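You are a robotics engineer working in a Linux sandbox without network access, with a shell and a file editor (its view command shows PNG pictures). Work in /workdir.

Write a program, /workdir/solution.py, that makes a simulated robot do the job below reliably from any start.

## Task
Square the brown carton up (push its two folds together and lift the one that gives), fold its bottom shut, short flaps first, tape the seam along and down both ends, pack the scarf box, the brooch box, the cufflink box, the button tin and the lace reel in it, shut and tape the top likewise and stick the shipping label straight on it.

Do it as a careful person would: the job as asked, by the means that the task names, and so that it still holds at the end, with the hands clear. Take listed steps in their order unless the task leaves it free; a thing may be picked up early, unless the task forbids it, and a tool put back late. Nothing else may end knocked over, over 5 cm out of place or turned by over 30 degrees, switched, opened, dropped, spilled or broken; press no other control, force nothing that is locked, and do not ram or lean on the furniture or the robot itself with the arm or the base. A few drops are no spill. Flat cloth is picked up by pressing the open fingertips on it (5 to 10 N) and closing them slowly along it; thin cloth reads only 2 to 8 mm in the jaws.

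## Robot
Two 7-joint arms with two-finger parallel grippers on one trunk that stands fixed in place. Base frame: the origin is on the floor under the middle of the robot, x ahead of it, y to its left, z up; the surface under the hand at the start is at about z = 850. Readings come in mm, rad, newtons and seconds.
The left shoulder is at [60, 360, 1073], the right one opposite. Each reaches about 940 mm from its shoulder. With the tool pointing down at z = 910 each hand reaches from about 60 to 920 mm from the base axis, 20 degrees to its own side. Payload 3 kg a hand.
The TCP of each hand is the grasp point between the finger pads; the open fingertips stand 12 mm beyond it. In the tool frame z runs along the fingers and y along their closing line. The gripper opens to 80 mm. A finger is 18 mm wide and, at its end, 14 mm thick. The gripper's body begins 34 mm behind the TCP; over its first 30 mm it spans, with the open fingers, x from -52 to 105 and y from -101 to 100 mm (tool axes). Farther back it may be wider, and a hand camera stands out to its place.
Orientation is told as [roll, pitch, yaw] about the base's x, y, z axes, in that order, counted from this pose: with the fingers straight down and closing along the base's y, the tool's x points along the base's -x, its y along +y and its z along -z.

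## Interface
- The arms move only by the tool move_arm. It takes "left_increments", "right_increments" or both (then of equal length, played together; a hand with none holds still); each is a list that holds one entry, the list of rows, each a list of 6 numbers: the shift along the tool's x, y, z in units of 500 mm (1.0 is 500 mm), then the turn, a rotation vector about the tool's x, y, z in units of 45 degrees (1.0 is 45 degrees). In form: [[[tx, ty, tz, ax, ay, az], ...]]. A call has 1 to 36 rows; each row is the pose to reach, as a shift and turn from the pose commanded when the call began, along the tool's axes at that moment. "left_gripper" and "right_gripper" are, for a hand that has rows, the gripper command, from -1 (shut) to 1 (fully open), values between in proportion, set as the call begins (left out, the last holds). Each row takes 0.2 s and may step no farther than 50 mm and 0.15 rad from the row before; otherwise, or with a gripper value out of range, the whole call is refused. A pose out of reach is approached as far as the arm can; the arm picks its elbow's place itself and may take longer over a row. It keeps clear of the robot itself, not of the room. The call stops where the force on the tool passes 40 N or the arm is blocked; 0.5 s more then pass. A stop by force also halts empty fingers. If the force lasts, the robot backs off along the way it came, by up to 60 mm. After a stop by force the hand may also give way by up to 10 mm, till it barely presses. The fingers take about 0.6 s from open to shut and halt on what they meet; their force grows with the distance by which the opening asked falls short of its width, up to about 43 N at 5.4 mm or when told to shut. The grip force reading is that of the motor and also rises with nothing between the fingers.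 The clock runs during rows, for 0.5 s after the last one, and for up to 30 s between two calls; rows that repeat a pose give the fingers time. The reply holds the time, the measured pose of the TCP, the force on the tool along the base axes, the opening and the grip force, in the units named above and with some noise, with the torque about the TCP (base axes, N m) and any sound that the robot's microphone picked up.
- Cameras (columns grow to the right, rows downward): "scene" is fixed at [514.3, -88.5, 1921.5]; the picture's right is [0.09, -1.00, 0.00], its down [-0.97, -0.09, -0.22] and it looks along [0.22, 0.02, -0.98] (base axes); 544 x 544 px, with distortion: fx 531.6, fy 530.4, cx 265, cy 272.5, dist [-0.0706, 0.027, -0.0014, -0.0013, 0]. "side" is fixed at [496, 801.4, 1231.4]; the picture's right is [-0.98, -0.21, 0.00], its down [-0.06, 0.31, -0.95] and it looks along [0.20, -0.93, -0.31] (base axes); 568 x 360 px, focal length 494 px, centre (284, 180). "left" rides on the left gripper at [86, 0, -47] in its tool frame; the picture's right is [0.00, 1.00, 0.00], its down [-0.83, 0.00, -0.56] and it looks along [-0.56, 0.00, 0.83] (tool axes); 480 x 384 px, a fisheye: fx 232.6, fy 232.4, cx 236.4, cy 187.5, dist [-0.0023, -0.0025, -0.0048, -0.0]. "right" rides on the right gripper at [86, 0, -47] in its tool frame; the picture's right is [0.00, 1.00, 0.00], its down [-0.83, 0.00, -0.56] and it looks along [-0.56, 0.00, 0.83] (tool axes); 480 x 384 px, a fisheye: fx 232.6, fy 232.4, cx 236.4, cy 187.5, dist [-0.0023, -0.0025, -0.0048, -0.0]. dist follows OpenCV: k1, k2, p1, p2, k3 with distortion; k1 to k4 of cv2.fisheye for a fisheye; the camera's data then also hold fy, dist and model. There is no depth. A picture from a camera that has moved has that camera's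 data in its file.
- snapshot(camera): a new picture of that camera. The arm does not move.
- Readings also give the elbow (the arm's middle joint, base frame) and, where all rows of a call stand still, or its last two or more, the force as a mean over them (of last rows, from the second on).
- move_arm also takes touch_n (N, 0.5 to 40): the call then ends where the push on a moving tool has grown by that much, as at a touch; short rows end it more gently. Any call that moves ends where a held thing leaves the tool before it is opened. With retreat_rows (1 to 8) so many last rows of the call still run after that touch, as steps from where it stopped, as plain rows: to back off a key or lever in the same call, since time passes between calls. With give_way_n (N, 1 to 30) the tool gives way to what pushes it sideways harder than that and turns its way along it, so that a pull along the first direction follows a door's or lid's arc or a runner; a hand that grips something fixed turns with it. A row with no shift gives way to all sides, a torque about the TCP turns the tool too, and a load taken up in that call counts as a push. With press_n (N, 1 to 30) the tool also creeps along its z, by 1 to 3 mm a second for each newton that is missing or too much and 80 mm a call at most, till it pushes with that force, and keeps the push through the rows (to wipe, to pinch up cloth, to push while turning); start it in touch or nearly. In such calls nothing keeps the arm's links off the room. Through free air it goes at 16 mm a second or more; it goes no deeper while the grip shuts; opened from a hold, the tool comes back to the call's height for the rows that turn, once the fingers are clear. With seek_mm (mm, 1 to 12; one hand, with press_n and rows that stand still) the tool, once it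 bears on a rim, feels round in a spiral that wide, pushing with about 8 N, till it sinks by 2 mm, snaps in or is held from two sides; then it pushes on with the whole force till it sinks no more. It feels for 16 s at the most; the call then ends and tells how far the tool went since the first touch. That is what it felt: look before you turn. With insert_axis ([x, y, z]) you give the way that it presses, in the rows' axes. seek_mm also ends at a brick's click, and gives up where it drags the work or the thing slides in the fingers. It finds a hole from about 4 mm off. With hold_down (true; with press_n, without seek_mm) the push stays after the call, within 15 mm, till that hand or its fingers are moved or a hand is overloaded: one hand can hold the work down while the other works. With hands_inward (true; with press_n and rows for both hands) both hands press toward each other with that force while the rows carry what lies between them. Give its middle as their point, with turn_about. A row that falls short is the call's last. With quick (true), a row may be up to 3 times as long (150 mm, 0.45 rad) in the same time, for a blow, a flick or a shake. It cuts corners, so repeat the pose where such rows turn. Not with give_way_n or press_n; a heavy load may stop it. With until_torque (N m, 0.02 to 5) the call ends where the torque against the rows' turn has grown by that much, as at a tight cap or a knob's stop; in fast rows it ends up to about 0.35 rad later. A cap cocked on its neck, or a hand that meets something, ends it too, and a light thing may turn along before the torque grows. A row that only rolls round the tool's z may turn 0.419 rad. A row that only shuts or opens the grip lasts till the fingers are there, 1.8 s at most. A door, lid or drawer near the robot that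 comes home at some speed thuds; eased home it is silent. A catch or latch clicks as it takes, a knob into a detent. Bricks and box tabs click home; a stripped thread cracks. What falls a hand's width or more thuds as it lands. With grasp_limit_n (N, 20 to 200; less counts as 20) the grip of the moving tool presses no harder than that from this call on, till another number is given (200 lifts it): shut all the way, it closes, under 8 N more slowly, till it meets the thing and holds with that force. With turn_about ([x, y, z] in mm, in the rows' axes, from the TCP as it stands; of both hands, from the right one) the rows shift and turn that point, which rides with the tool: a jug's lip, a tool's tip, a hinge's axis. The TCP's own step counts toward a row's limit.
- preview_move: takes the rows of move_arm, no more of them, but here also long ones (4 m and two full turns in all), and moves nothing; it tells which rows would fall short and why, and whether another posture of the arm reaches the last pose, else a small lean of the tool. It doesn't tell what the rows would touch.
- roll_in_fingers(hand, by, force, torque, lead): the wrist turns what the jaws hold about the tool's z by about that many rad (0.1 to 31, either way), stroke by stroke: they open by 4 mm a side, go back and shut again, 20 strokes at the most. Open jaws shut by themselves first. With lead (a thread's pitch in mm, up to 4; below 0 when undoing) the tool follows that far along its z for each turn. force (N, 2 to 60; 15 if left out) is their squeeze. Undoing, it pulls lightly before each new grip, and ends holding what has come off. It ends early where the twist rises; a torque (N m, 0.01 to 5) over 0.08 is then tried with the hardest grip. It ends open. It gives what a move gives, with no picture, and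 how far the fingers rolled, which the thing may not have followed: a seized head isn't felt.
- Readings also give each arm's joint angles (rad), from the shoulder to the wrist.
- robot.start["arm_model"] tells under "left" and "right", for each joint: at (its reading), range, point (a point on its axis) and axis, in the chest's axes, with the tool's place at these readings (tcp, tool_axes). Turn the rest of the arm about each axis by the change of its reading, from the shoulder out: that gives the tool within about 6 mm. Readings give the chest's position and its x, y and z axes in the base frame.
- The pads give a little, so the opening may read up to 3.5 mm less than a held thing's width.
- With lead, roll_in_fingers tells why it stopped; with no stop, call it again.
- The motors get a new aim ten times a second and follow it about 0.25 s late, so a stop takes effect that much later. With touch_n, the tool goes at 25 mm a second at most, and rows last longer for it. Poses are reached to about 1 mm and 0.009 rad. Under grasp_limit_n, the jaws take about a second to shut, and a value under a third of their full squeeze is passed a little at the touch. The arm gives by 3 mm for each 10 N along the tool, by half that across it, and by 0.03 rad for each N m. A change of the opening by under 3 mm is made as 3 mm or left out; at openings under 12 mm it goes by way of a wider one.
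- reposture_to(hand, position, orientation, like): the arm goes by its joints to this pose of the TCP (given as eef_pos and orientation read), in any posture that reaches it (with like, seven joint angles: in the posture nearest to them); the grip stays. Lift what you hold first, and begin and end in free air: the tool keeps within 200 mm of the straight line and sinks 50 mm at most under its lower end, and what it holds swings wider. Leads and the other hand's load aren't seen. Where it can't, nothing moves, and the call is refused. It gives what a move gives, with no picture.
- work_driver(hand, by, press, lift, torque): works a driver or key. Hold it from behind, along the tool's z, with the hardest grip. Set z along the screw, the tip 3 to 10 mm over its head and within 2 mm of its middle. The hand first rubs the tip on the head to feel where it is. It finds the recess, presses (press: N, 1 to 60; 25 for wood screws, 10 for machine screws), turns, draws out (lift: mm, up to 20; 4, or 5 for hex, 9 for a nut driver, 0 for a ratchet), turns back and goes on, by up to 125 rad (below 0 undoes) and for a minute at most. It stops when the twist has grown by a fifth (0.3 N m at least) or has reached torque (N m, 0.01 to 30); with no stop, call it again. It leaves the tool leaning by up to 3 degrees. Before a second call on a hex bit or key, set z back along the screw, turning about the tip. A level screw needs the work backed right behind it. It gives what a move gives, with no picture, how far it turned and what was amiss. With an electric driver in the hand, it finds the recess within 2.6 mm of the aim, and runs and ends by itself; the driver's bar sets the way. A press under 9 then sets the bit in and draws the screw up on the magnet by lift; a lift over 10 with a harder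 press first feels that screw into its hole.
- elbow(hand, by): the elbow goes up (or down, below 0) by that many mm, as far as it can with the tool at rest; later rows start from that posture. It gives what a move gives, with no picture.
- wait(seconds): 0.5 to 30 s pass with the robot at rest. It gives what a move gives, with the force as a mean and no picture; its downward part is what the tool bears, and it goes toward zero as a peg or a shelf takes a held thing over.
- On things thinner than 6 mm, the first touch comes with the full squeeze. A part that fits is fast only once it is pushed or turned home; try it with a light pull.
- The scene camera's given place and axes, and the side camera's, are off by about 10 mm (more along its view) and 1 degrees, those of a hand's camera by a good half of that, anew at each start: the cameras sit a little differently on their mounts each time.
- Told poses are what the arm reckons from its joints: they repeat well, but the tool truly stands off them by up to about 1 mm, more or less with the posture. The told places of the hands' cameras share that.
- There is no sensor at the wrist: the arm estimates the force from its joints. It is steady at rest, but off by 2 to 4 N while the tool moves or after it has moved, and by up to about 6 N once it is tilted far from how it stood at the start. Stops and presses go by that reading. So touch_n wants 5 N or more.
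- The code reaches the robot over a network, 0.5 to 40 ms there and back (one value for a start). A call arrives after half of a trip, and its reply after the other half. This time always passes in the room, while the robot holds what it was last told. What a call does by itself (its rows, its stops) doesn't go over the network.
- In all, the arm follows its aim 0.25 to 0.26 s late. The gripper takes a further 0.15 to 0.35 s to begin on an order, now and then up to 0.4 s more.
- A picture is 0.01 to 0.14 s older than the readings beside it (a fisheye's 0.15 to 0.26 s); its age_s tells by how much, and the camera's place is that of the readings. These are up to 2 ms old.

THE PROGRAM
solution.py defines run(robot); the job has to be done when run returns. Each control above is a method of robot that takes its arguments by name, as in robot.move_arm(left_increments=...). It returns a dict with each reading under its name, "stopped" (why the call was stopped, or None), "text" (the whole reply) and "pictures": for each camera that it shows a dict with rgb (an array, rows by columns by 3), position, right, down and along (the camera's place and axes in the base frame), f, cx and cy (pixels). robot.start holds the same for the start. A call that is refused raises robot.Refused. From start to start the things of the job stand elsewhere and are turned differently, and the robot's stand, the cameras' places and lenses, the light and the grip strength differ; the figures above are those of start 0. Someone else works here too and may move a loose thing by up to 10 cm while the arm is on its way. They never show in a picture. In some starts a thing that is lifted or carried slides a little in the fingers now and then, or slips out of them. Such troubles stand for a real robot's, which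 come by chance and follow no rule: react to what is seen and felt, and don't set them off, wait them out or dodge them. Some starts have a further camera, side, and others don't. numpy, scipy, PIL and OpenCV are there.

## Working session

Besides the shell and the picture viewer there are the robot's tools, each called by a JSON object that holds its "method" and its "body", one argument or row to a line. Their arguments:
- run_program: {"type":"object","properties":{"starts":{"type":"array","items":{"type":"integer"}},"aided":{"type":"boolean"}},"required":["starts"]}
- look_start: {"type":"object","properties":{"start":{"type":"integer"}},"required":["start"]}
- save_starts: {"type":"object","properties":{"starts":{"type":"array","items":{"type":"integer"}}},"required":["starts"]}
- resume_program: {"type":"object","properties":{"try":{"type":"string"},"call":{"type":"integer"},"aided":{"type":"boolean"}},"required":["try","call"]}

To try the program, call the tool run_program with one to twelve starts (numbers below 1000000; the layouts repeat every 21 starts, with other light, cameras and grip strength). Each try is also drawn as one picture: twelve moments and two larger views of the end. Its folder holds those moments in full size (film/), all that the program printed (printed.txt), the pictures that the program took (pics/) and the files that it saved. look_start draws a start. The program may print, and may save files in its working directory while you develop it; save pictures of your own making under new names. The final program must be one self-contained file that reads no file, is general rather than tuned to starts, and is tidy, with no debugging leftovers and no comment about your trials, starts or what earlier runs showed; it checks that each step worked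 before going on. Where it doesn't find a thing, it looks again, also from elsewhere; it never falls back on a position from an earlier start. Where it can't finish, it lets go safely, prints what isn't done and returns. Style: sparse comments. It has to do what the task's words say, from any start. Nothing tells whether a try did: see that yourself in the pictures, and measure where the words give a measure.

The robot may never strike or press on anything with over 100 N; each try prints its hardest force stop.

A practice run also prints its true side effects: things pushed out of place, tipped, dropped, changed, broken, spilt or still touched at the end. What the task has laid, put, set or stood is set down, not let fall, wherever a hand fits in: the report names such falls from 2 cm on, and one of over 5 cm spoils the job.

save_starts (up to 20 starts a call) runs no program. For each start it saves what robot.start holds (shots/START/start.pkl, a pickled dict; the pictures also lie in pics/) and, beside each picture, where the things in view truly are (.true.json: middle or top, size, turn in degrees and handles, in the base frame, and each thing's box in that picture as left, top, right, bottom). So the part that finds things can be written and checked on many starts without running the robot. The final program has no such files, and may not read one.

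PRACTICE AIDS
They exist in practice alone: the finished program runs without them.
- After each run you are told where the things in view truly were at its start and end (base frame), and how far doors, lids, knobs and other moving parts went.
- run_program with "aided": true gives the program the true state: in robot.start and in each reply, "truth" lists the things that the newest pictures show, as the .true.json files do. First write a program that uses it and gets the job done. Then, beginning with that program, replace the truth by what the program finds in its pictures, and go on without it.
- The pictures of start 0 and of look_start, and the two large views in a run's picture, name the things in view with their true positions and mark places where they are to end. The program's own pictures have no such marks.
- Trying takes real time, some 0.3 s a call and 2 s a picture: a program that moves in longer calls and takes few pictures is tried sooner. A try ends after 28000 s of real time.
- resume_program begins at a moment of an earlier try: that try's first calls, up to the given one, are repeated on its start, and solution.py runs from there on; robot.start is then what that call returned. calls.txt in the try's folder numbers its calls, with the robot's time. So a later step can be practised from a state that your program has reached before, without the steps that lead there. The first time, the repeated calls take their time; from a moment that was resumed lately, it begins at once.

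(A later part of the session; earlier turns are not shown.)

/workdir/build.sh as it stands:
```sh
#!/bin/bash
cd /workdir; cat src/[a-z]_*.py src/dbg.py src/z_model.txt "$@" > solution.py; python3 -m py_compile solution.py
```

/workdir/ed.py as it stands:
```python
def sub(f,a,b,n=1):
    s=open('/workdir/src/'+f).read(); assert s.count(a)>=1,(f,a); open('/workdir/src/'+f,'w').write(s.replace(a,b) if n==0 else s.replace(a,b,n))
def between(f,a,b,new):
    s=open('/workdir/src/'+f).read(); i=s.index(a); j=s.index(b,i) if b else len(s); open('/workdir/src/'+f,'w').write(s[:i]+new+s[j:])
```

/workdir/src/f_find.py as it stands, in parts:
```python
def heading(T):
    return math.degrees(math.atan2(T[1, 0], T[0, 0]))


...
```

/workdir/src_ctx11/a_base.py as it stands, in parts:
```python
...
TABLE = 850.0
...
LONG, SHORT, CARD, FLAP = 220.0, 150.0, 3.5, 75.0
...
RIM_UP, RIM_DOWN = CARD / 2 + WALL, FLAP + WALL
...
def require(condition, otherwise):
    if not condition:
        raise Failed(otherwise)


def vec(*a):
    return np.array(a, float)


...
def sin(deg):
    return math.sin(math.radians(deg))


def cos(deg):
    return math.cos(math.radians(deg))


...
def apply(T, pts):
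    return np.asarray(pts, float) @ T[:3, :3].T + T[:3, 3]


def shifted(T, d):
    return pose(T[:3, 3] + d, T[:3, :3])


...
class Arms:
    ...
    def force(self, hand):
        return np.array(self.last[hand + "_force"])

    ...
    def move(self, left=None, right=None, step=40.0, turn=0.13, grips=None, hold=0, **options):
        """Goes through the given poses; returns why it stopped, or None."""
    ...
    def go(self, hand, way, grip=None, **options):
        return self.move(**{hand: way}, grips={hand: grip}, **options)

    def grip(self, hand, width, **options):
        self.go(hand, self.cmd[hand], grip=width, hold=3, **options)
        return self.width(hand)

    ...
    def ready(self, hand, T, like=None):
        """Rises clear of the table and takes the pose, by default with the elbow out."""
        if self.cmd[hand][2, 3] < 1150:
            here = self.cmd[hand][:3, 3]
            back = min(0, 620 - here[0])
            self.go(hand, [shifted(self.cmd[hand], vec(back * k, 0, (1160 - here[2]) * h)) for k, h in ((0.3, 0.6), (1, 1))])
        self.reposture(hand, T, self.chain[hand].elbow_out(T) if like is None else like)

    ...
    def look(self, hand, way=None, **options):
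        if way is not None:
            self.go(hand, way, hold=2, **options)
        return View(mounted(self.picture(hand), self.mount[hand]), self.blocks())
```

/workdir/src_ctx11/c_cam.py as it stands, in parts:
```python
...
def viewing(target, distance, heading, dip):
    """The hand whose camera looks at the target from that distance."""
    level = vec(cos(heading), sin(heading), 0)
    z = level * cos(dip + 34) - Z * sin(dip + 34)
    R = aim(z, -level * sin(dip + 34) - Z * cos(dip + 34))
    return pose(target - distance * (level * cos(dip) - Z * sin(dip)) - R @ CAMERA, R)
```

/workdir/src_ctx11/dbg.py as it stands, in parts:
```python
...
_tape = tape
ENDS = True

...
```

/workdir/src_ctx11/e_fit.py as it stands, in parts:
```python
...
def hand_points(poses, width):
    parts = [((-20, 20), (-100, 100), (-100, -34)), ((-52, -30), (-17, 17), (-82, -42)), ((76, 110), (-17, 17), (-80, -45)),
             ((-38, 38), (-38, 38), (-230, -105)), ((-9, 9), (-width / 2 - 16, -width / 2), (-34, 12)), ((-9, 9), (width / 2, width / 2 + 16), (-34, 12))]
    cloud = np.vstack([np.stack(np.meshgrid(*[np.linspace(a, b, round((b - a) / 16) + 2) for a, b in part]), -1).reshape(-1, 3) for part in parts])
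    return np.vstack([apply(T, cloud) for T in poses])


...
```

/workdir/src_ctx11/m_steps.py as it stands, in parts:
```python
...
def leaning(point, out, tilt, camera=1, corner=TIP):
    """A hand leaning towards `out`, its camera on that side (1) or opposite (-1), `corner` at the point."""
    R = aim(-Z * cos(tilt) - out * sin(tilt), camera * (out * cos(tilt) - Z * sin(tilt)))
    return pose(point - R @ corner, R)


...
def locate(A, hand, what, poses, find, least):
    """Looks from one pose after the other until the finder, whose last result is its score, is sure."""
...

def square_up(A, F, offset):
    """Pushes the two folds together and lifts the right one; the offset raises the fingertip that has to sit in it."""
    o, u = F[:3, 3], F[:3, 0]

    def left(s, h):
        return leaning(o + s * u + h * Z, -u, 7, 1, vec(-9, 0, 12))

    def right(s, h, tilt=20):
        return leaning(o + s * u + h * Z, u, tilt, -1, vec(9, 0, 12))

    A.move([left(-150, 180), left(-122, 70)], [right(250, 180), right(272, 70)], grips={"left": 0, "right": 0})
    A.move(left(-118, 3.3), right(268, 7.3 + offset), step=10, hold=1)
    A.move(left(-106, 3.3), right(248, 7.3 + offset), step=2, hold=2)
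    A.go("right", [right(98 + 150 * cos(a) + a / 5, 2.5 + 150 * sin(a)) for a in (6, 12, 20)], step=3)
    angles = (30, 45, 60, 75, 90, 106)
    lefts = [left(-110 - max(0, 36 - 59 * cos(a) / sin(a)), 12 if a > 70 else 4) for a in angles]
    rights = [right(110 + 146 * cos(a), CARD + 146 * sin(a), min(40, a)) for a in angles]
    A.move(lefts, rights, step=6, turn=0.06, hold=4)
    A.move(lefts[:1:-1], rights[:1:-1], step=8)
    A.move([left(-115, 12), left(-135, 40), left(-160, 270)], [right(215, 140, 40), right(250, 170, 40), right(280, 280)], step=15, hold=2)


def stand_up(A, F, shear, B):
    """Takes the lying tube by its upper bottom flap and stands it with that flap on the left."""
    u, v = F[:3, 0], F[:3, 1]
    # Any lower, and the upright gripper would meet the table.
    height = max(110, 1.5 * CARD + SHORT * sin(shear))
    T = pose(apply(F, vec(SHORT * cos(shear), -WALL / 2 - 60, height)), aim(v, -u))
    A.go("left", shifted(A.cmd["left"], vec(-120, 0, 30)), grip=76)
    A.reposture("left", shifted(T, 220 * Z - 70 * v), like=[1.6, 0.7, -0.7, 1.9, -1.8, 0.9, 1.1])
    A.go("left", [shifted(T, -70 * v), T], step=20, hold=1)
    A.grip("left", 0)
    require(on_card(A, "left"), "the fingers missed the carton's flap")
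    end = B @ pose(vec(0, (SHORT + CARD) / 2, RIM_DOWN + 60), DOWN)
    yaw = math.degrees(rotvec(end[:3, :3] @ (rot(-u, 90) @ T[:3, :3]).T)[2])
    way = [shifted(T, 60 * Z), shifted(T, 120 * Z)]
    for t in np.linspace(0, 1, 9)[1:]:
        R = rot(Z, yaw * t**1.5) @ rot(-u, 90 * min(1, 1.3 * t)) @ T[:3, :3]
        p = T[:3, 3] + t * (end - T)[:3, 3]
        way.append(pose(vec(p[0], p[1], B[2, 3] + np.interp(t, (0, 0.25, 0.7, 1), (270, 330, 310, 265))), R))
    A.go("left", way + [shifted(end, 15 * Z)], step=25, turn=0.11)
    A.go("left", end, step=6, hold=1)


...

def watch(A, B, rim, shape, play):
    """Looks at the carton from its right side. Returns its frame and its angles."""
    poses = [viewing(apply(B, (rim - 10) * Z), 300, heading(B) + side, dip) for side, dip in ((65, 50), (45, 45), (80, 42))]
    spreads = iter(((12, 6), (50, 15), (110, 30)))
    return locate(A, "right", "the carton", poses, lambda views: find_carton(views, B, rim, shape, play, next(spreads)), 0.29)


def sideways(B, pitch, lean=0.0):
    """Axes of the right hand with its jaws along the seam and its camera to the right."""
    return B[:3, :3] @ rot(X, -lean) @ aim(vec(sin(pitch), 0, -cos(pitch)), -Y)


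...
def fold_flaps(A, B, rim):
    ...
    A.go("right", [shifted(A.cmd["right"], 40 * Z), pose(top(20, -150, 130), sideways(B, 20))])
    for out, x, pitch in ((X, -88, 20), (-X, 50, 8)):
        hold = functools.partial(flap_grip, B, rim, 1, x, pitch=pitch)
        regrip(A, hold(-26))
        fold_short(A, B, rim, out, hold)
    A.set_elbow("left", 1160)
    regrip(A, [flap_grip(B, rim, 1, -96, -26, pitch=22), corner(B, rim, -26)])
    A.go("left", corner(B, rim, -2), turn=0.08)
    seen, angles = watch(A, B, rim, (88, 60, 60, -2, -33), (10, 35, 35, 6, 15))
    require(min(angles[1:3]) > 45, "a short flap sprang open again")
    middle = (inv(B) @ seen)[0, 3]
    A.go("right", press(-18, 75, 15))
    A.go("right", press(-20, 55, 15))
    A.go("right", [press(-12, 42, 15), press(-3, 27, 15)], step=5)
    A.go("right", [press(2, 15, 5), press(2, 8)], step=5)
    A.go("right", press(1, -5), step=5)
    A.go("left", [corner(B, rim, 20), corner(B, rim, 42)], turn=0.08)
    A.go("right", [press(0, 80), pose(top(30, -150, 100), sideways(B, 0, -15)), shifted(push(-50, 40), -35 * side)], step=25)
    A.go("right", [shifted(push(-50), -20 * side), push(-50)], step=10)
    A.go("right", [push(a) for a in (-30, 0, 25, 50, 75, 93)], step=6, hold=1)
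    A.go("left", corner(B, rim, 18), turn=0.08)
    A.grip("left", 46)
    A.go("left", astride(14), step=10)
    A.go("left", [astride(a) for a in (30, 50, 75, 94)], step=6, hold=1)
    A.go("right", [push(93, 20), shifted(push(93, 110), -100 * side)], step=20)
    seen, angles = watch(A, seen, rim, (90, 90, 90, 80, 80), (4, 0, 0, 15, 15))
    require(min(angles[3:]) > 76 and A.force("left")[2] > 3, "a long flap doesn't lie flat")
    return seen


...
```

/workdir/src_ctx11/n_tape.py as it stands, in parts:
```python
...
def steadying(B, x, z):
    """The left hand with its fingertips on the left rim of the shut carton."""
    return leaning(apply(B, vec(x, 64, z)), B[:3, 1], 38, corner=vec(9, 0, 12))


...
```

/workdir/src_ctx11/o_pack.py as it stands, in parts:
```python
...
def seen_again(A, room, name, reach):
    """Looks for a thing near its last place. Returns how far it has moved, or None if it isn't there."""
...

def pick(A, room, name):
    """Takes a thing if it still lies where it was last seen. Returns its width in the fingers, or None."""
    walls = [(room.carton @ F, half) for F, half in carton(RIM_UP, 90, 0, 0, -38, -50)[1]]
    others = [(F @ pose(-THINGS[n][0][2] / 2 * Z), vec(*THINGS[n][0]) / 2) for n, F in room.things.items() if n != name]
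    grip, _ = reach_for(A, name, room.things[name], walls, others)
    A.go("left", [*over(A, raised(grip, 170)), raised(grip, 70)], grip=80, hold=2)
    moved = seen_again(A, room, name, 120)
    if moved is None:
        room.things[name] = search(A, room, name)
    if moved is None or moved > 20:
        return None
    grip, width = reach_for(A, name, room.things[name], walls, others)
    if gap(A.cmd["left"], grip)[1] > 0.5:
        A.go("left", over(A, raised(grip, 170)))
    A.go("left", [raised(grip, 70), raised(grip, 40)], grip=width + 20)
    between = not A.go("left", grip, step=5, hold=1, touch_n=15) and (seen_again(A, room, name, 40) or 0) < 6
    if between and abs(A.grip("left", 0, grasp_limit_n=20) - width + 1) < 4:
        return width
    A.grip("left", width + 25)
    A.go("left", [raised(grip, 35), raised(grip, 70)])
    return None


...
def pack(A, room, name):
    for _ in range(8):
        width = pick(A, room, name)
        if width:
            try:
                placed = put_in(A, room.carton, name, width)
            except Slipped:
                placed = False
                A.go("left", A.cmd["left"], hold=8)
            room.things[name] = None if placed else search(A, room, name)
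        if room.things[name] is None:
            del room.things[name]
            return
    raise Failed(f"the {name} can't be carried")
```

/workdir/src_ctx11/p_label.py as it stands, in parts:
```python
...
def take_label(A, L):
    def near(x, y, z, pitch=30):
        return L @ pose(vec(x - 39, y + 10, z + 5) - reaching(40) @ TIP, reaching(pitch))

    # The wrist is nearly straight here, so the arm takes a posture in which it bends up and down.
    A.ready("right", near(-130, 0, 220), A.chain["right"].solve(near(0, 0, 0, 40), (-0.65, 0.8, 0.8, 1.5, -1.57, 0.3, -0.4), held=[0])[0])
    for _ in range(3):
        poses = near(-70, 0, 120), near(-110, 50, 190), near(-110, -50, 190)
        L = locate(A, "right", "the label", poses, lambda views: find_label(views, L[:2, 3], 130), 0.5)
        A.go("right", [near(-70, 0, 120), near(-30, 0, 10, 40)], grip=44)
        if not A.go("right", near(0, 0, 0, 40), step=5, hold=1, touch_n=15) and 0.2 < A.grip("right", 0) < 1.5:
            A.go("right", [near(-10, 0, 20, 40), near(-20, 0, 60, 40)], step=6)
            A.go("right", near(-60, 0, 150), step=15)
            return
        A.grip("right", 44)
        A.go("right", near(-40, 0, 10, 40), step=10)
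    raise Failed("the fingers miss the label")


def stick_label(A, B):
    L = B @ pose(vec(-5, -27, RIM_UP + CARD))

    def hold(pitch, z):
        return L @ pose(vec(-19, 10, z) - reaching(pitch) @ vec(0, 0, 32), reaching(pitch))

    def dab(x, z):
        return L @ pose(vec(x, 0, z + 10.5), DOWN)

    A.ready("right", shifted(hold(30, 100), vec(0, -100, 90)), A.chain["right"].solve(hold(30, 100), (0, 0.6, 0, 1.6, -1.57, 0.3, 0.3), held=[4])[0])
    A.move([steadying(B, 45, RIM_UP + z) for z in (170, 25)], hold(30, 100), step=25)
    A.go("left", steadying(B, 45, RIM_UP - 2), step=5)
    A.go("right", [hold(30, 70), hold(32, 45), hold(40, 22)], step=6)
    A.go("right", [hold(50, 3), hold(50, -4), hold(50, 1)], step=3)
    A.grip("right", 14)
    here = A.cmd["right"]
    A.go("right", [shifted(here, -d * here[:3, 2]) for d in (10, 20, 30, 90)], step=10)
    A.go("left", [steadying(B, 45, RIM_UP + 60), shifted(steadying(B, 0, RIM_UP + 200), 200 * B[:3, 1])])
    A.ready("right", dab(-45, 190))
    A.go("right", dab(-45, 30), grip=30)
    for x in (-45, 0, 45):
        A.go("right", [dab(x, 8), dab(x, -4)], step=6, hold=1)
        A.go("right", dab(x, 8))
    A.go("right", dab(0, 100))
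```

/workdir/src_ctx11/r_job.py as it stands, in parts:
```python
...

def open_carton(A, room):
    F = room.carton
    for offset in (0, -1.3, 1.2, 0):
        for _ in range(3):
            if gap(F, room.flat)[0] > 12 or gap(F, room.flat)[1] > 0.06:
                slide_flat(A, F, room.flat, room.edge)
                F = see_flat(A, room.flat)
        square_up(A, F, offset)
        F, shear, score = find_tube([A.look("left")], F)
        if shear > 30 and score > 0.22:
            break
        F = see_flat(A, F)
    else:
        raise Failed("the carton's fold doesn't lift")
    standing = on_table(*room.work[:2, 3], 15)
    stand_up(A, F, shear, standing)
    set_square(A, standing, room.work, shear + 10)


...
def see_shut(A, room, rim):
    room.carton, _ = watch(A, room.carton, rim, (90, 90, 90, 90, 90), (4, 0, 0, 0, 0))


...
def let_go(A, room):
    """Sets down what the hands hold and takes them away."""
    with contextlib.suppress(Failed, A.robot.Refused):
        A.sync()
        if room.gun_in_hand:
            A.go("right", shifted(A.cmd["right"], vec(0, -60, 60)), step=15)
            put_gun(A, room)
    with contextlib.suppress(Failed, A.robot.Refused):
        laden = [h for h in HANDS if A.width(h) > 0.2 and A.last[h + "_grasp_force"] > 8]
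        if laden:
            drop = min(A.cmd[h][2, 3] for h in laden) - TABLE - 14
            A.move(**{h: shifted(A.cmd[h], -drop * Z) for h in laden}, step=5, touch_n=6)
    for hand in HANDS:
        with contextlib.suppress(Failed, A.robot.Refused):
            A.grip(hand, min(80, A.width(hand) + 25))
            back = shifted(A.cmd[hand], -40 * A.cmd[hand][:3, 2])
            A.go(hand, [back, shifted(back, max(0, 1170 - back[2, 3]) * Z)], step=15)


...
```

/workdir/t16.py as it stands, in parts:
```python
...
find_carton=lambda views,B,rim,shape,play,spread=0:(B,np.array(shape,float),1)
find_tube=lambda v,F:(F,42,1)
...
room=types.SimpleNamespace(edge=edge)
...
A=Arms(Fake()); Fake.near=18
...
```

```bash
cd /workdir && cat > fix2.py <<'E'
exec(open('ed.py').read())
# label
sub('p_label.py','''        if not A.go("right", near(0, 0, 0, 40), step=5, hold=1, touch_n=15) and 0.2 < A.grip("right", 0) < 1.5:
            A.go("right", [near(-10, 0, 20, 40), near(-20, 0, 60, 40)], step=6)
            A.go("right", near(-60, 0, 150), step=15)
            return
''','''        if not A.go("right", near(0, 0, 0, 40), step=5, hold=1, touch_n=15) and A.grip("right", 0) < 4:
            A.go("right", [near(-10, 0, 20, 40), near(-20, 0, 60, 40)], step=6)
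            if A.width("right") > 0.15:
                A.go("right", near(-60, 0, 150), step=15)
                return
''')
between('p_label.py','    A.ready("right", shifted(hold(30, 100)','    A.go("left", steadying(B, 45, RIM_UP - 2)','''    A.move([steadying(B, 45, RIM_UP + z) for z in (170, 25)], [shifted(hold(30, 100), vec(40, -150, 10)), hold(30, 100)], step=20)
''')
# squaring
between('m_steps.py','def square_up(A, F, offset):','def stand_up','''def square_up(A, F, offset):
    """Pushes the two folds together and lifts the right one; the offset raises the fingertip that has to sit in it."""
    o, u = F[:3, 3], F[:3, 0]

    def left(s, h, tilt=7):
        return leaning(o + s * u + h * Z, -u, tilt, 1, vec(-9, 0, 12))

    def right(s, h, tilt=20):
        return leaning(o + s * u + h * Z, u, tilt, -1, vec(9, 0, 12))

    A.move([left(-150, 180), left(-122, 70)], [right(250, 180), right(272, 70)], grips={"left": 0, "right": 0})
    with contextlib.suppress(Failed):
        A.move(left(-119, 20, 5), right(269, 24, 16), step=12)
        up = bool(A.move(left(-118, 3.5, 5), right(268, 7.4 + offset, 16), step=3, hold=1, touch_n=12))
        A.move(left(-106, 3.5 + up, 5), right(248, 7.4 + offset + up, 16), step=2, hold=2)
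        A.go("right", [right(98 + 150 * cos(a) + a / 5, 2.5 + 150 * sin(a), 14 + a / 3) for a in (6, 12, 20)], step=3)
        angles = (30, 45, 60, 75, 90, 106)
        lefts = [left(-110 - max(0, 36 - 59 * cos(a) / sin(a)), 12 if a > 70 else 4) for a in angles]
        rights = [right(110 + 146 * cos(a), CARD + 146 * sin(a), min(40, a)) for a in angles]
        A.move(lefts, rights, step=6, turn=0.06, hold=4)
        A.move(lefts[:1:-1], rights[:1:-1], step=8)
    A.move([left(-115, 12), left(-135, 40), left(-160, 270)], [right(215, 140, 40), right(250, 170, 40), right(280, 280)], step=15, hold=2)


''')
sub('r_job.py','''def open_carton(A, room):
    F = room.carton
    for offset in (0, -1.3, 1.2, 0):''','''def see_tube(A, near):
    poses = [viewing(apply(near, vec(70, 0, 50)), *angle) for angle in ((360, 0, 58), (400, -25, 56), (300, 0, 68))]
    above, aside = A.look("left"), A.cmd["right"]
    found = locate(A, "right", "the carton", poses, lambda views: find_tube([above, *views], near), 0.23)
    A.go("right", aside, grip=0)
    return found


def open_carton(A, room):
    F = room.carton
    for offset in (0, -0.7, 0.7, 0):''')
sub('r_job.py','''        F, shear, score = find_tube([A.look("left")], F)
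        if shear > 30 and score > 0.22:
''','''        F, shear = see_tube(A, F)
        if shear > 30:
''')
# checks of the flaps
between('m_steps.py','def watch(','def sideways','''def watch(A, B, rim, shape, play, least=-90, what="the carton"):
    """Looks at the carton from its right side until it is seen with at least these angles. Returns its frame."""
    poses = [viewing(apply(B, (rim - 10) * Z), 300, heading(B) + side, dip) for side, dip in ((65, 50), (45, 45), (80, 42))]
    spreads = iter(((12, 6), (50, 15), (110, 30)))

    def find(views):
        seen, angles, score = find_carton(views, B, rim, shape, play, next(spreads))
        return seen, score * all(angles >= least)

    return locate(A, "right", what, poses, find, 0.29)


''')
sub('m_steps.py','''    seen, angles = watch(A, B, rim, (88, 60, 60, -2, -33), (10, 35, 35, 6, 15))
    require(min(angles[1:3]) > 45, "a short flap sprang open again")
''','''    seen = watch(A, B, rim, (88, 50, 50, -2, -33), (10, 35, 35, 6, 15), (0, 40, 40, -90, -90), "the carton with its short flaps folded in")
''')
sub('m_steps.py','''    seen, angles = watch(A, seen, rim, (90, 90, 90, 80, 80), (4, 0, 0, 15, 15))
    require(min(angles[3:]) > 76 and A.force("left")[2] > 3, "a long flap doesn't lie flat")
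    return seen
''','''    return watch(A, seen, rim, (90, 90, 90, 80, 80), (4, 0, 0, 15, 15), 76, "the carton with its long flaps lying flat")
''')
sub('r_job.py','room.carton, _ = watch(','room.carton = watch(')
# packing
sub('o_pack.py','def pick(A, room, name):','def pick(A, room, name, wary):')
sub('o_pack.py','and (seen_again(A, room, name, 40) or 0) < 6','and not (wary and (seen_again(A, room, name, 40) or 0) > 6)')
sub('o_pack.py','''    for _ in range(8):
        width = pick(A, room, name)''','''    for attempt in range(10):
        width = pick(A, room, name, attempt < 4)''')
sub('r_job.py','''            drop = min(A.cmd[h][2, 3] for h in laden) - TABLE - 14
''','''            drop = min(hand_points([A.cmd[h]], A.width(h))[:, 2].min() for h in laden) - TABLE - 5
''')
sub('dbg.py','ENDS = True','ENDS = False')
E
python3 fix2.py; cat t16.py | head -60; grep -n "F\[" runs/074_start2[289]/log.txt | grep "fold_flaps" | grep -E "#(1[12][0-9]|3[0-5][0-9]) " | awk '{print $1,$3,$4,$5,$6,$7,$8,$9,$10,$11}' | tail -5
```

```text
exec(open('dev.py').read()); exec(open('dry.py').read())
Arms.look=lambda s,h,way=None,**o:(s.go(h,way,hold=2,**o) if way is not None else None)
find_carton=lambda views,B,rim,shape,play,spread=0:(B,np.array(shape,float),1)
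find_tube=lambda v,F:(F,42,1)
find_flat=lambda v,F,s:(F,1)
find_gun=lambda *a:(room.gun,1)
find_label=lambda *a:(room.label if len(a)<4 else room.carton,1)
find_thing=lambda v,n,*a:(room.things[n],1)
tape_share=lambda *a:1
_mv=Fake.move_arm
def mv(s,**k):
    r=_mv(s,**k); fn=[f.name for f in traceback.extract_stack()]
    if 'touch_n' in k and 'slide_flat' in fn: r['stopped']='touch'
    r['text']='rip rip'; r['left_force']=[0,0,8]
    if 'grasp_limit_n' in k and k['grasp_limit_n']==20: r['left_grip_width']=W[0]-1
    if 'grip_handle' in fn: r['right_grip_width']=22
    if 'take_label' in fn: r['right_grip_width']=.6
    return r
Fake.move_arm=mv
_tg,_pg=take_gun,put_gun
def take_gun(A,G): r=_tg(A,G); Fake.gun=True; return r
def put_gun(A,G): _pg(A,G); Fake.gun=False
W=[0]
_rf=reach_for
def reach_for(*a):
    r=_rf(*a); W[0]=r[1]; return r
_tape=tape
def tape(A,room,rim):
    _tape(A,room,rim); B=room.carton
    if len(sys.argv)>4:
        A.look("right", viewing(apply(B, vec(-END, 0, rim - 40)), 190, heading(B) + 50, 38))
        A.go("right", viewing(apply(B, (rim - 10) * Z), 300, heading(B) + 65, 50))
        A.look("right", viewing(apply(B, vec(END, 0, rim - 40)), 170, heading(B) + 110, 68))
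        A.go("right", viewing(apply(B, (rim - 10) * Z), 300, heading(B) + 65, 50))
n=int(sys.argv[1]); edge=float(sys.argv[2]); T=true(n)
room=types.SimpleNamespace(edge=edge)
room.things={k:shifted(tframe(T[k]),(8+THINGS[k][0][2])*Z) for k in THINGS}
room.mat=apply(tframe(T['brooch box']),[(-48,-126,0),(143,-126,0),(143,126,0),(-48,126,0)])
room.gun=shifted(on_table(edge+200,float(sys.argv[3]),0),29*Z); room.label=shifted(tframe(T['shipping label'],90),75*Z)
room.carton=tframe(T['brown carton'])
lay_out(room)
print(spot(room.flat),spot(room.work))
A=Arms(Fake()); Fake.near=18
for h,t in zip(HANDS,(vec(720, 170, TABLE), vec(730, -270, TABLE))): A.ready(h,viewing(t,300,5,68))
for st in list(STEPS.values())[1:]:
    print('==',st.__name__,round(A.robot.clock),A.robot.calls); st(A,room)
A.ready("right", PARK["right"])
runs/074_start29/log.txt:322:#317 fold_flaps:922 |l [584 37 1009] F[0 0 0] w3.5
runs/074_start29/log.txt:323:#318 fold_flaps:923 |l [584 37 1009] F[-2 1 0] w46.0
runs/074_start29/log.txt:324:#319 fold_flaps:924 |l [598 18 1018] F[-2 0 1] w46.4
runs/074_start29/log.txt:325:#320 fold_flaps:925 |l [590 -22 970] F[-1 4 9] w46.4
runs/074_start29/log.txt:326:#321 fold_flaps:926 |l [590 -22 970] F[-1 5 9] w46.4
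```

```bash
cd /workdir && python3 t16.py 1 551 -543 2>&1 | tail -30 | cut -c1-200; python3 t16.py 2 600 -425 2>&1 | tail -30 | cut -c1-200
```

```text
[700.   -83.15 -90.  ] [672.   -53.15 -11.  ]
== open_carton 7 1
== shut_bottom 111 36
  ~~ arms 16 right j6/hand row 3/3 fold_short:208:A.move(*both(a), step=5, turn=0.08)
  ~~ arms 13 right j6/hand row 2/2 fold_short:208:A.move(*both(a), step=5, turn=0.08)
  ~~ arms 11 right j6/hand row 1/1 fold_short:208:A.move(*both(a), step=5, turn=0.08)
  ~~ arms 9 right j6/hand row 2/5 fold_short:208:A.move(*both(a), step=5, turn=0.08)
  ~~ arms 16 right j6/hand row 1/4 fold_short:208:A.move(*both(a), step=5, turn=0.08)
== tape_bottom 208 91
== turn_up 304 130
== fill 361 151
== shut_top 469 201
  ~~ arms 17 right j6/hand row 1/1 fold_short:208:A.move(*both(a), step=5, turn=0.08)
  ~~ arms 11 right j6/hand row 2/5 fold_short:208:A.move(*both(a), step=5, turn=0.08)
  ~~ arms 8 right j6/hand row 8/8 fold_flaps:248:A.go("right", [press(-12, 42, 15), press(-3, 27, 15)], step=
  ~~ arms 18 left j7/j6 row 7/10 fold_flaps:251:A.go("left", [corner(B, rim, 20), corner(B, rim, 42)], turn=
== tape_top 579 262
== label 676 302
[735. -15. -90.] [692. -40. -11.]
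== open_carton 7 1
== shut_bottom 108 36
  ~~ arms 15 right j6/hand row 2/2 fold_short:208:A.move(*both(a), step=5, turn=0.08)
  ~~ arms 13 right j6/hand row 1/1 fold_short:208:A.move(*both(a), step=5, turn=0.08)
  ~~ arms 9 right j6/hand row 2/5 fold_short:208:A.move(*both(a), step=5, turn=0.08)
  ~~ arms 18 right j6/hand row 1/4 fold_short:208:A.move(*both(a), step=5, turn=0.08)
== tape_bottom 204 91
== turn_up 300 130
== fill 357 151
== shut_top 465 201
  ~~ arms 17 right j6/hand row 1/1 fold_short:208:A.move(*both(a), step=5, turn=0.08)
  ~~ arms 11 right j6/hand row 2/5 fold_short:208:A.move(*both(a), step=5, turn=0.08)
  ~~ arms 17 left j6/hand row 5/8 fold_short:206:A.move(guide, [start, first], step=20, turn=0.1)
== tape_top 576 262
== label 672 302
```

```bash
cd /workdir && ./build.sh && python3 -c "import ast;ast.parse(open('solution.py').read())"
```

```text
(no output)
```

{"method": "run_program", "body": {
  "starts": [30,31,32,33,34,35],
  "aided": true
}}

```text
start 30: the program ran to its end; ended at 857 s after 421 calls; force stops 0; side effects: none; picture: runs/075_start30/film.png
truly, at the start (base frame, mm): brown carton middle [711.0, -20.0, 852.0], turned -101.0 degrees; scarf box middle [885.0, 260.0, 872.0], turned -90.0 degrees; brown carton inside top [667.0, -12.0, 928.0], turned -101.0 degrees; brooch box middle [800.0, 308.0, 871.0], turned -90.0 degrees; cufflink box middle [800.0, 212.0, 873.0], turned -90.0 degrees; button tin middle [717.0, 308.0, 873.0], turned -90.0 degrees; lace reel middle [717.0, 212.0, 873.0], turned -90.0 degrees; shipping label middle [902.0, -324.0, 925.0], turned -95.0 degrees; brown carton back bottom flap middle [595.0, -150.0, 861.0], turned to 0.0 degrees (shut 90.0, open 0.0);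 brown carton right bottom flap middle [592.0, -186.0, 854.0], turned to -0.0 degrees (shut 90.0, open 0.0); skein middle [680.0, 560.0, 867.0], turned 110.0 degrees; brown carton front bottom flap middle [624.0, -3.0, 852.0], turned to 0.0 degrees (shut 90.0, open 0.0); brown carton back wall middle [682.0, -168.0, 861.0], turned to 178.0 degrees (shut 90.0, open 0.0); order board middle [800.0, 260.0, 854.0], turned -90.0 degrees; brown carton right wall middle [675.0, -202.0, 854.0], turned to 2.0 degrees (shut 90.0, open 0.0); brown carton left bottom flap middle [634.0, 30.0, 858.0], turned to 0.0 degrees (shut 90.0, open 0.0)
truly, at the end (base frame, mm): brown carton middle [662.0, -113.0, 902.0], turned 172.0 degrees; scarf box middle [669.0, -53.0, 868.0], turned -99.0 degrees; brown carton inside top [673.0, -37.0, 858.0], turned 172.0 degrees; brooch box middle [667.0, -82.0, 895.0], turned -99.0 degrees; cufflink box middle [677.0, -27.0, 897.0], turned -99.0 degrees; button tin middle [668.0, -81.0, 923.0], turned -49.0 degrees; lace reel middle [677.0, -27.0, 927.0], turned -59.0 degrees; shipping label middle [668.0, -64.0, 955.0], turned -99.0 degrees; brown carton front top flap middle [668.0, -76.0, 953.0], turned to 90.2 degrees (shut 90.0, open 0.0); brown carton right top flap middle [599.0, -26.0, 949.0], turned to 89.9 degrees (shut 90.0, open 0.0); brown carton back top flap middle [677.0, 1.0, 953.0], turned to 90.2 degrees (shut 90.0, open 0.0); brown carton left top flap middle [745.0, -48.0, 949.0], turned to 89.9 degrees (shut 90.0, open 0.0); brown carton right wall middle [562.0, -21.0, 903.0], turned to 89.2 degrees (shut 90.0, open 0.0); brown carton back wall middle [682.0, 39.0, 903.0], turned to 90.8 degrees (shut 90.0, open 0.0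); brown carton front bottom flap middle [668.0, -75.0, 852.0], turned to 89.8 degrees (shut 90.0, open 0.0); brown carton left wall middle [783.0, -53.0, 903.0], turned to 89.2 degrees (shut 90.0, open 0.0)
truly, parts that move: brown carton back bottom flap turns from 90 (shut) to 0 (open) degrees: 0 at the start, -68 to 90.3 on the way, 89.8 at the end; brown carton right bottom flap turns from 90 (shut) to 0 (open) degrees: -0 at the start, -0 to 124.5 on the way, 89.7 at the end; brown carton front bottom flap turns from 90 (shut) to 0 (open) degrees: 0 at the start, -67.9 to 90.3 on the way, 89.8 at the end; brown carton back wall turns from 90 (shut) to 0 (open) degrees: 178 at the start, 45 to 178 on the way, 90.8 at the end; brown carton right wall turns from 90 (shut) to 0 (open) degrees: 2 at the start, 2 to 135 on the way, 89.2 at the end; brown carton left bottom flap turns from 90 (shut) to 0 (open) degrees: 0 at the start, -0.6 to 117.1 on the way, 89.7 at the end; brown carton left wall turns from 90 (shut) to 0 (open) degrees: 2 at the start, 2 to 135 on the way, 89.2 at the end; brown carton left top flap turns from 90 (shut) to 0 (open) degrees: 0 at the start, 0 to 122.4 on the way, 89.9 at the end

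start 31: the program ran to its end; ended at 224 s after 90 calls; force stops 0; side effects: none; picture: runs/075_start31/film.png
truly, at the start (base frame, mm): brown carton middle [683.0, 20.0, 852.0], turned -92.0 degrees; scarf box middle [885.0, 260.0, 872.0], turned -90.0 degrees; brown carton inside top [638.0, 22.0, 928.0], turned -92.0 degrees; brooch box middle [800.0, 308.0, 871.0], turned -90.0 degrees; cufflink box middle [800.0, 212.0, 873.0], turned -90.0 degrees; button tin middle [717.0, 308.0, 873.0], turned -90.0 degrees; lace reel middle [717.0, 212.0, 873.0], turned -90.0 degrees; shipping label middle [843.0, -321.0, 925.0], turned -87.0 degrees; brown carton back bottom flap middle [589.0, -127.0, 861.0], turned to 0.0 degrees (shut 90.0, open 0.0); brown carton right bottom flap middle [591.0, -162.0, 854.0], turned to -0.0 degrees (shut 90.0, open 0.0); brown carton back wall middle [678.0, -130.0, 861.0], turned to 178.0 degrees (shut 90.0, open 0.0); skein middle [680.0, 560.0, 867.0], turned 110.0 degrees; brown carton back top flap middle [766.0, -133.0, 861.0], turned to 0.0 degrees (shut 90.0, open 0.0); brown carton front bottom flap middle [594.0, 23.0, 852.0], turned to 0.0 degrees (shut 90.0, open 0.0); brown carton left bottom flap middle [599.0, 58.0, 858.0], turned to 0.0 degrees (shut 90.0, open 0.0); brown carton left wall middle [684.0, 55.0, 858.0], turned to 2.0 degrees (shut 90.0, open 0.0)
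truly, at the end (base frame, mm): brown carton middle [698.0, -3.0, 852.0], turned -88.0 degrees; scarf box middle [885.0, 260.0, 872.0], turned -90.0 degrees; brown carton inside top [653.0, -4.0, 928.0], turned -88.0 degrees; brooch box middle [800.0, 308.0, 871.0], turned -90.0 degrees; cufflink box middle [800.0, 212.0, 873.0], turned -90.0 degrees; button tin middle [717.0, 308.0, 873.0], turned -90.0 degrees; lace reel middle [717.0, 212.0, 873.0], turned -90.0 degrees; shipping label middle [843.0, -320.0, 925.0], turned -87.0 degrees; brown carton back bottom flap middle [613.0, -155.0, 861.0], turned to 0.0 degrees (shut 90.0, open 0.0); brown carton back wall middle [702.0, -153.0, 861.0], turned to 178.0 degrees (shut 90.0, open 0.0); brown carton right bottom flap middle [618.0, -190.0, 854.0], turned to -0.0 degrees (shut 90.0, open 0.0); brown carton front bottom flap middle [609.0, -6.0, 852.0], turned to 0.0 degrees (shut 90.0, open 0.0); brown carton left bottom flap middle [612.0, 30.0, 858.0], turned to 0.0 degrees (shut 90.0, open 0.0); brown carton left wall middle [697.0, 32.0, 858.0], turned to 2.0 degrees (shut 90.0, open 0.0); brown carton back top flap middle [791.0, -150.0, 861.0], turned to -0.0 degrees (shut 90.0, open 0.0); order board middle [800.0, 260.0, 854.0], turned -90.0 degrees
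truly, parts that move: brown carton back bottom flap turns from 90 (shut) to 0 (open) degrees: 0 at the start, 0 to 0 on the way, 0 at the end; brown carton right bottom flap turns from 90 (shut) to 0 (open) degrees: -0 at the start, -0 to -0 on the way, -0 at the end; brown carton back wall turns from 90 (shut) to 0 (open) degrees: 178 at the start, 178 to 178 on the way, 178 at the end; brown carton back top flap turns from 90 (shut) to 0 (open) degrees: 0 at the start, 0 to 0 on the way, -0 at the end; brown carton front bottom flap turns from 90 (shut) to 0 (open) degrees: 0 at the start, 0 to 0 on the way, 0 at the end; brown carton left bottom flap turns from 90 (shut) to 0 (open) degrees: 0 at the start, 0 to 0 on the way, 0 at the end; brown carton left wall turns from 90 (shut) to 0 (open) degrees: 2 at the start, 2 to 2 on the way, 2 at the end; brown carton left top flap turns from 90 (shut) to 0 (open) degrees: 0 at the start, 0 to 0 on the way, 0 at the end

start 32: the program ran to its end; ended at 839 s after 407 calls; force stops 0; side effects: none; picture: runs/075_start32/film.png
truly, at the start (base frame, mm): brown carton middle [730.0, -5.0, 852.0], turned -97.0 degrees; scarf box middle [708.0, 193.0, 872.0], turned 163.0 degrees; brown carton inside top [686.0, 0.0, 928.0], turned -97.0 degrees; brooch box middle [779.0, 260.0, 871.0], turned 163.0 degrees; cufflink box middle [687.0, 288.0, 873.0], turned 163.0 degrees; button tin middle [803.0, 340.0, 873.0], turned 163.0 degrees; lace reel middle [711.0, 368.0, 873.0], turned 163.0 degrees; shipping label middle [904.0, -316.0, 925.0], turned -90.0 degrees; brown carton back bottom flap middle [624.0, -143.0, 861.0], turned to 0.0 degrees (shut 90.0, open 0.0); brown carton right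 bottom flap middle [623.0, -179.0, 854.0], turned to -0.0 degrees (shut 90.0, open 0.0); order board middle [733.0, 274.0, 854.0], turned 163.0 degrees; brown carton back wall middle [712.0, -154.0, 861.0], turned to 178.0 degrees (shut 90.0, open 0.0); brown carton right wall middle [708.0, -189.0, 854.0], turned to 2.0 degrees (shut 90.0, open 0.0); brown carton front bottom flap middle [642.0, 5.0, 852.0], turned to 0.0 degrees (shut 90.0, open 0.0); skein middle [680.0, 560.0, 867.0], turned 110.0 degrees; brown carton left bottom flap middle [650.0, 40.0, 858.0], turned to 0.0 degrees (shut 90.0, open 0.0)
truly, at the end (base frame, mm): brown carton middle [660.0, -116.0, 902.0], turned 170.0 degrees; scarf box middle [671.0, -58.0, 868.0], turned -100.0 degrees; brown carton inside top [673.0, -41.0, 858.0], turned 170.0 degrees; brooch box middle [668.0, -86.0, 895.0], turned 171.0 degrees; cufflink box middle [676.0, -31.0, 897.0], turned 171.0 degrees; button tin middle [669.0, -86.0, 923.0], turned 164.0 degrees; lace reel middle [677.0, -31.0, 927.0], turned -166.0 degrees; shipping label middle [666.0, -66.0, 955.0], turned -100.0 degrees; brown carton front top flap middle [667.0, -79.0, 953.0], turned to 90.2 degrees (shut 90.0, open 0.0); brown carton right top flap middle [600.0, -28.0, 949.0], turned to 89.9 degrees (shut 90.0, open 0.0); brown carton back top flap middle [678.0, -2.0, 953.0], turned to 90.2 degrees (shut 90.0, open 0.0); brown carton left top flap middle [745.0, -53.0, 949.0], turned to 89.9 degrees (shut 90.0, open 0.0); brown carton right wall middle [562.0, -21.0, 903.0], turned to 89.2 degrees (shut 90.0, open 0.0); brown carton back wall middle [684.0, 35.0, 903.0], turned to 90.8 degrees (shut 90.0, open 0.0); brown carton front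 bottom flap middle [667.0, -79.0, 852.0], turned to 89.8 degrees (shut 90.0, open 0.0); brown carton left wall middle [783.0, -59.0, 903.0], turned to 89.2 degrees (shut 90.0, open 0.0)
truly, parts that move: brown carton back bottom flap turns from 90 (shut) to 0 (open) degrees: 0 at the start, -67.9 to 90.3 on the way, 89.8 at the end; brown carton right bottom flap turns from 90 (shut) to 0 (open) degrees: -0 at the start, -0 to 129.7 on the way, 89.7 at the end; brown carton back wall turns from 90 (shut) to 0 (open) degrees: 178 at the start, 45 to 178 on the way, 90.8 at the end; brown carton right wall turns from 90 (shut) to 0 (open) degrees: 2 at the start, 2 to 135 on the way, 89.2 at the end; brown carton front bottom flap turns from 90 (shut) to 0 (open) degrees: 0 at the start, -68.2 to 90.3 on the way, 89.8 at the end; brown carton left bottom flap turns from 90 (shut) to 0 (open) degrees: 0 at the start, -0.4 to 115.5 on the way, 89.7 at the end; brown carton right top flap turns from 90 (shut) to 0 (open) degrees: -0 at the start, -0 to 114.8 on the way, 89.9 at the end; brown carton left wall turns from 90 (shut) to 0 (open) degrees: 2 at the start, 2 to 135 on the way, 89.2 at the end

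start 33: the program ran to its end; ended at 844 s after 414 calls; force stops 0; side effects: none; picture: runs/075_start33/film.png
truly, at the start (base frame, mm): brown carton middle [720.0, -29.0, 852.0], turned -92.0 degrees; scarf box middle [840.0, 250.0, 872.0], turned -87.0 degrees; brown carton inside top [676.0, -27.0, 928.0], turned -92.0 degrees; brooch box middle [752.0, 293.0, 871.0], turned -87.0 degrees; cufflink box middle [758.0, 197.0, 873.0], turned -87.0 degrees; button tin middle [669.0, 288.0, 873.0], turned -87.0 degrees; lace reel middle [675.0, 192.0, 873.0], turned -87.0 degrees; shipping label middle [944.0, -378.0, 925.0], turned -90.0 degrees; brown carton back bottom flap middle [625.0, -175.0, 861.0], turned to 0.0 degrees (shut 90.0, open 0.0); brown carton front bottom flap middle [632.0, -26.0, 852.0], turned to 0.0 degrees (shut 90.0, open 0.0); brown carton back wall middle [714.0, -179.0, 861.0], turned to 178.0 degrees (shut 90.0, open 0.0); brown carton left bottom flap middle [637.0, 9.0, 858.0], turned to 0.0 degrees (shut 90.0, open 0.0); brown carton left wall middle [722.0, 6.0, 858.0], turned to 2.0 degrees (shut 90.0, open 0.0); brown carton back top flap middle [803.0, -183.0, 861.0], turned to 0.0 degrees (shut 90.0, open 0.0); brown carton front top flap middle [809.0, -33.0, 852.0], turned to 0.0 degrees (shut 90.0, open 0.0); brown carton left top flap middle [807.0, 2.0, 858.0], turned to 0.0 degrees (shut 90.0, open 0.0)
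truly, at the end (base frame, mm): brown carton middle [680.0, -116.0, 902.0], turned 170.0 degrees; scarf box middle [692.0, -56.0, 868.0], turned -100.0 degrees; brown carton inside top [693.0, -40.0, 858.0], turned 170.0 degrees; brooch box middle [687.0, -85.0, 895.0], turned -100.0 degrees; cufflink box middle [697.0, -31.0, 897.0], turned -10.0 degrees; button tin middle [687.0, -86.0, 923.0], turned -46.0 degrees; lace reel middle [697.0, -31.0, 927.0], turned -56.0 degrees; shipping label middle [680.0, -67.0, 955.0], turned -100.0 degrees; brown carton front top flap middle [686.0, -78.0, 953.0], turned to 90.2 degrees (shut 90.0, open 0.0); brown carton right top flap middle [619.0, -27.0, 949.0], turned to 89.9 degrees (shut 90.0, open 0.0); brown carton back top flap middle [697.0, -2.0, 953.0], turned to 90.2 degrees (shut 90.0, open 0.0); brown carton left top flap middle [764.0, -53.0, 949.0], turned to 89.9 degrees (shut 90.0, open 0.0); brown carton right wall middle [581.0, -21.0, 903.0], turned to 89.2 degrees (shut 90.0, open 0.0); brown carton back wall middle [704.0, 36.0, 903.0], turned to 90.8 degrees (shut 90.0, open 0.0); brown carton front bottom flap middle [686.0, -78.0, 852.0], turned to 89.8 degrees (shut 90.0, open 0.0); brown carton left wall middle [802.0, -59.0, 903.0], turned to 89.2 degrees (shut 90.0, open 0.0)
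truly, parts that move: brown carton back bottom flap turns from 90 (shut) to 0 (open) degrees: 0 at the start, -67.7 to 90.3 on the way, 89.8 at the end; brown carton front bottom flap turns from 90 (shut) to 0 (open) degrees: 0 at the start, -67.8 to 90.3 on the way, 89.8 at the end; brown carton back wall turns from 90 (shut) to 0 (open) degrees: 178 at the start, 45 to 178 on the way, 90.8 at the end; brown carton left bottom flap turns from 90 (shut) to 0 (open) degrees: 0 at the start, -0.1 to 113.6 on the way, 89.7 at the end; brown carton left wall turns from 90 (shut) to 0 (open) degrees: 2 at the start, 2 to 135 on the way, 89.2 at the end; brown carton back top flap turns from 90 (shut) to 0 (open) degrees: 0 at the start, -83.2 to 90.3 on the way, 90.2 at the end; brown carton front top flap turns from 90 (shut) to 0 (open) degrees: 0 at the start, -103.4 to 90.3 on the way, 90.2 at the end; brown carton left top flap turns from 90 (shut) to 0 (open) degrees: 0 at the start, -0.3 to 125.1 on the way, 89.9 at the end

start 34: the program ran to its end; ended at 858 s after 413 calls; force stops 0; side effects: none; picture: runs/075_start34/film.png
truly, at the start (base frame, mm): brown carton middle [667.0, 2.0, 852.0], turned -81.0 degrees; scarf box middle [645.0, 241.0, 872.0], turned 100.0 degrees; brown carton inside top [623.0, -5.0, 928.0], turned -81.0 degrees; brooch box middle [736.0, 208.0, 871.0], turned 100.0 degrees; cufflink box middle [720.0, 302.0, 873.0], turned 100.0 degrees; button tin middle [818.0, 222.0, 873.0], turned 100.0 degrees; lace reel middle [802.0, 316.0, 873.0], turned 100.0 degrees; shipping label middle [897.0, -321.0, 925.0], turned -92.0 degrees; brown carton back bottom flap middle [604.0, -160.0, 861.0], turned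 to 0.0 degrees (shut 90.0, open 0.0); brown carton back wall middle [692.0, -146.0, 861.0], turned to 178.0 degrees (shut 90.0, open 0.0); brown carton front bottom flap middle [580.0, -12.0, 852.0], turned to 0.0 degrees (shut 90.0, open 0.0); brown carton left bottom flap middle [578.0, 23.0, 858.0], turned to 0.0 degrees (shut 90.0, open 0.0); order board middle [728.0, 255.0, 854.0], turned 100.0 degrees; brown carton left wall middle [662.0, 37.0, 858.0], turned to 2.0 degrees (shut 90.0, open 0.0); brown carton back top flap middle [780.0, -131.0, 861.0], turned to 0.0 degrees (shut 90.0, open 0.0); brown carton left top flap middle [745.0, 51.0, 858.0], turned to 0.0 degrees (shut 90.0, open 0.0)
truly, at the end (base frame, mm): brown carton middle [666.0, -114.0, 902.0], turned 172.0 degrees; scarf box middle [676.0, -53.0, 868.0], turned 83.0 degrees; brown carton inside top [677.0, -37.0, 858.0], turned 172.0 degrees; brooch box middle [672.0, -82.0, 895.0], turned 83.0 degrees; cufflink box middle [679.0, -25.0, 897.0], turned 172.0 degrees; button tin middle [671.0, -82.0, 923.0], turned 103.0 degrees; lace reel middle [679.0, -26.0, 927.0], turned 132.0 degrees; shipping label middle [671.0, -65.0, 955.0], turned -97.0 degrees; brown carton front top flap middle [671.0, -76.0, 953.0], turned to 90.2 degrees (shut 90.0, open 0.0); brown carton right top flap middle [603.0, -27.0, 949.0], turned to 89.9 degrees (shut 90.0, open 0.0); brown carton back top flap middle [680.0, 1.0, 953.0], turned to 90.2 degrees (shut 90.0, open 0.0); brown carton left top flap middle [749.0, -48.0, 949.0], turned to 89.9 degrees (shut 90.0, open 0.0); brown carton right wall middle [565.0, -22.0, 903.0], turned to 89.2 degrees (shut 90.0, open 0.0); brown carton back wall middle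 [685.0, 39.0, 903.0], turned to 90.8 degrees (shut 90.0, open 0.0); brown carton front bottom flap middle [671.0, -76.0, 852.0], turned to 89.8 degrees (shut 90.0, open 0.0); brown carton left wall middle [787.0, -53.0, 903.0], turned to 89.2 degrees (shut 90.0, open 0.0)
truly, parts that move: brown carton back bottom flap turns from 90 (shut) to 0 (open) degrees: 0 at the start, -67.1 to 90.3 on the way, 89.8 at the end; brown carton back wall turns from 90 (shut) to 0 (open) degrees: 178 at the start, 45 to 178 on the way, 90.8 at the end; brown carton front bottom flap turns from 90 (shut) to 0 (open) degrees: 0 at the start, -67.9 to 90.3 on the way, 89.8 at the end; brown carton left bottom flap turns from 90 (shut) to 0 (open) degrees: 0 at the start, -0.1 to 114.3 on the way, 89.7 at the end; brown carton left wall turns from 90 (shut) to 0 (open) degrees: 2 at the start, 2 to 135 on the way, 89.2 at the end; brown carton back top flap turns from 90 (shut) to 0 (open) degrees: 0 at the start, -83.7 to 90.3 on the way, 90.2 at the end; brown carton left top flap turns from 90 (shut) to 0 (open) degrees: 0 at the start, -0.4 to 119.2 on the way, 89.9 at the end; brown carton front top flap turns from 90 (shut) to 0 (open) degrees: 0 at the start, -103.5 to 90.3 on the way, 90.2 at the end

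start 35: the program ran to its end; ended at 435 s after 207 calls; force stops 0; side effects: pc scarf was dropped, not set down; scarf box was let fall 14 cm into its place; picture: runs/075_start35/film.png
truly, at the start (base frame, mm): brown carton middle [693.0, -78.0, 852.0], turned -82.0 degrees; scarf box middle [742.0, 167.0, 872.0], turned -165.0 degrees; brown carton inside top [649.0, -84.0, 928.0], turned -82.0 degrees; brooch box middle [766.0, 261.0, 871.0], turned -165.0 degrees; cufflink box middle [674.0, 236.0, 873.0], turned -165.0 degrees; button tin middle [744.0, 341.0, 873.0], turned -165.0 degrees; lace reel middle [652.0, 316.0, 873.0], turned -165.0 degrees; shipping label middle [884.0, -432.0, 925.0], turned -90.0 degrees; order board middle [720.0, 249.0, 854.0], turned -165.0 degrees; brown carton back bottom flap middle [625.0, -239.0, 861.0], turned to 0.0 degrees (shut 90.0, open 0.0); brown carton front bottom flap middle [605.0, -90.0, 852.0], turned to 0.0 degrees (shut 90.0, open 0.0); brown carton left bottom flap middle [604.0, -55.0, 858.0], turned to 0.0 degrees (shut 90.0, open 0.0); brown carton right bottom flap middle [633.0, -273.0, 854.0], turned to -0.0 degrees (shut 90.0, open 0.0); skein middle [680.0, 460.0, 867.0], turned 110.0 degrees; brown carton back wall middle [713.0, -227.0, 861.0], turned to 178.0 degrees (shut 90.0, open 0.0); brown carton left wall middle [688.0, -43.0, 858.0], turned to 2.0 degrees (shut 90.0, open 0.0)
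truly, at the end (base frame, mm): brown carton middle [642.0, -147.0, 902.0], turned 156.0 degrees; scarf box middle [740.0, 197.0, 872.0], turned -164.0 degrees; brown carton inside top [673.0, -77.0, 858.0], turned 156.0 degrees; brooch box middle [766.0, 261.0, 871.0], turned -165.0 degrees; cufflink box middle [674.0, 236.0, 873.0], turned -165.0 degrees; button tin middle [744.0, 341.0, 873.0], turned -165.0 degrees; lace reel middle [652.0, 316.0, 873.0], turned -165.0 degrees; shipping label middle [884.0, -432.0, 925.0], turned -90.0 degrees; brown carton back top flap middle [712.0, 17.0, 982.0], turned to -41.4 degrees (shut 90.0, open 0.0); order board middle [720.0, 249.0, 854.0], turned -165.0 degrees; brown carton front top flap middle [630.0, -175.0, 977.0], turned to -51.1 degrees (shut 90.0, open 0.0); brown carton right top flap middle [569.0, -32.0, 987.0], turned to 0.0 degrees (shut 90.0, open 0.0); brown carton back wall middle [701.0, -6.0, 902.0], turned to 90.9 degrees (shut 90.0, open 0.0); brown carton left top flap middle [774.0, -122.0, 987.0], turned to -0.2 degrees (shut 90.0, open 0.0); brown carton back bottom flap middle [686.0, -41.0, 852.0], turned to 90.1 degrees (shut 90.0, open 0.0); ball of yarn middle [930.0, 380.0, 880.0], turned 90.0 degrees
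truly, parts that move: brown carton back bottom flap turns from 90 (shut) to 0 (open) degrees: 0 at the start, -68.2 to 90.3 on the way, 90.1 at the end; brown carton front bottom flap turns from 90 (shut) to 0 (open) degrees: 0 at the start, -67.7 to 90.3 on the way, 90.1 at the end; brown carton left bottom flap turns from 90 (shut) to 0 (open) degrees: 0 at the start, -0.4 to 114.7 on the way, 89.9 at the end; brown carton right bottom flap turns from 90 (shut) to 0 (open) degrees: -0 at the start, -0 to 122 on the way, 89.8 at the end; brown carton back wall turns from 90 (shut) to 0 (open) degrees: 178 at the start, 45 to 178 on the way, 90.9 at the end; brown carton left wall turns from 90 (shut) to 0 (open) degrees: 2 at the start, 2 to 135 on the way, 89.1 at the end; brown carton left top flap turns from 90 (shut) to 0 (open) degrees: 0 at the start, -0.2 to 0 on the way, -0.2 at the end; brown carton back top flap turns from 90 (shut) to 0 (open) degrees: 0 at the start, -83 to 2.9 on the way, -41.4 at the end
```

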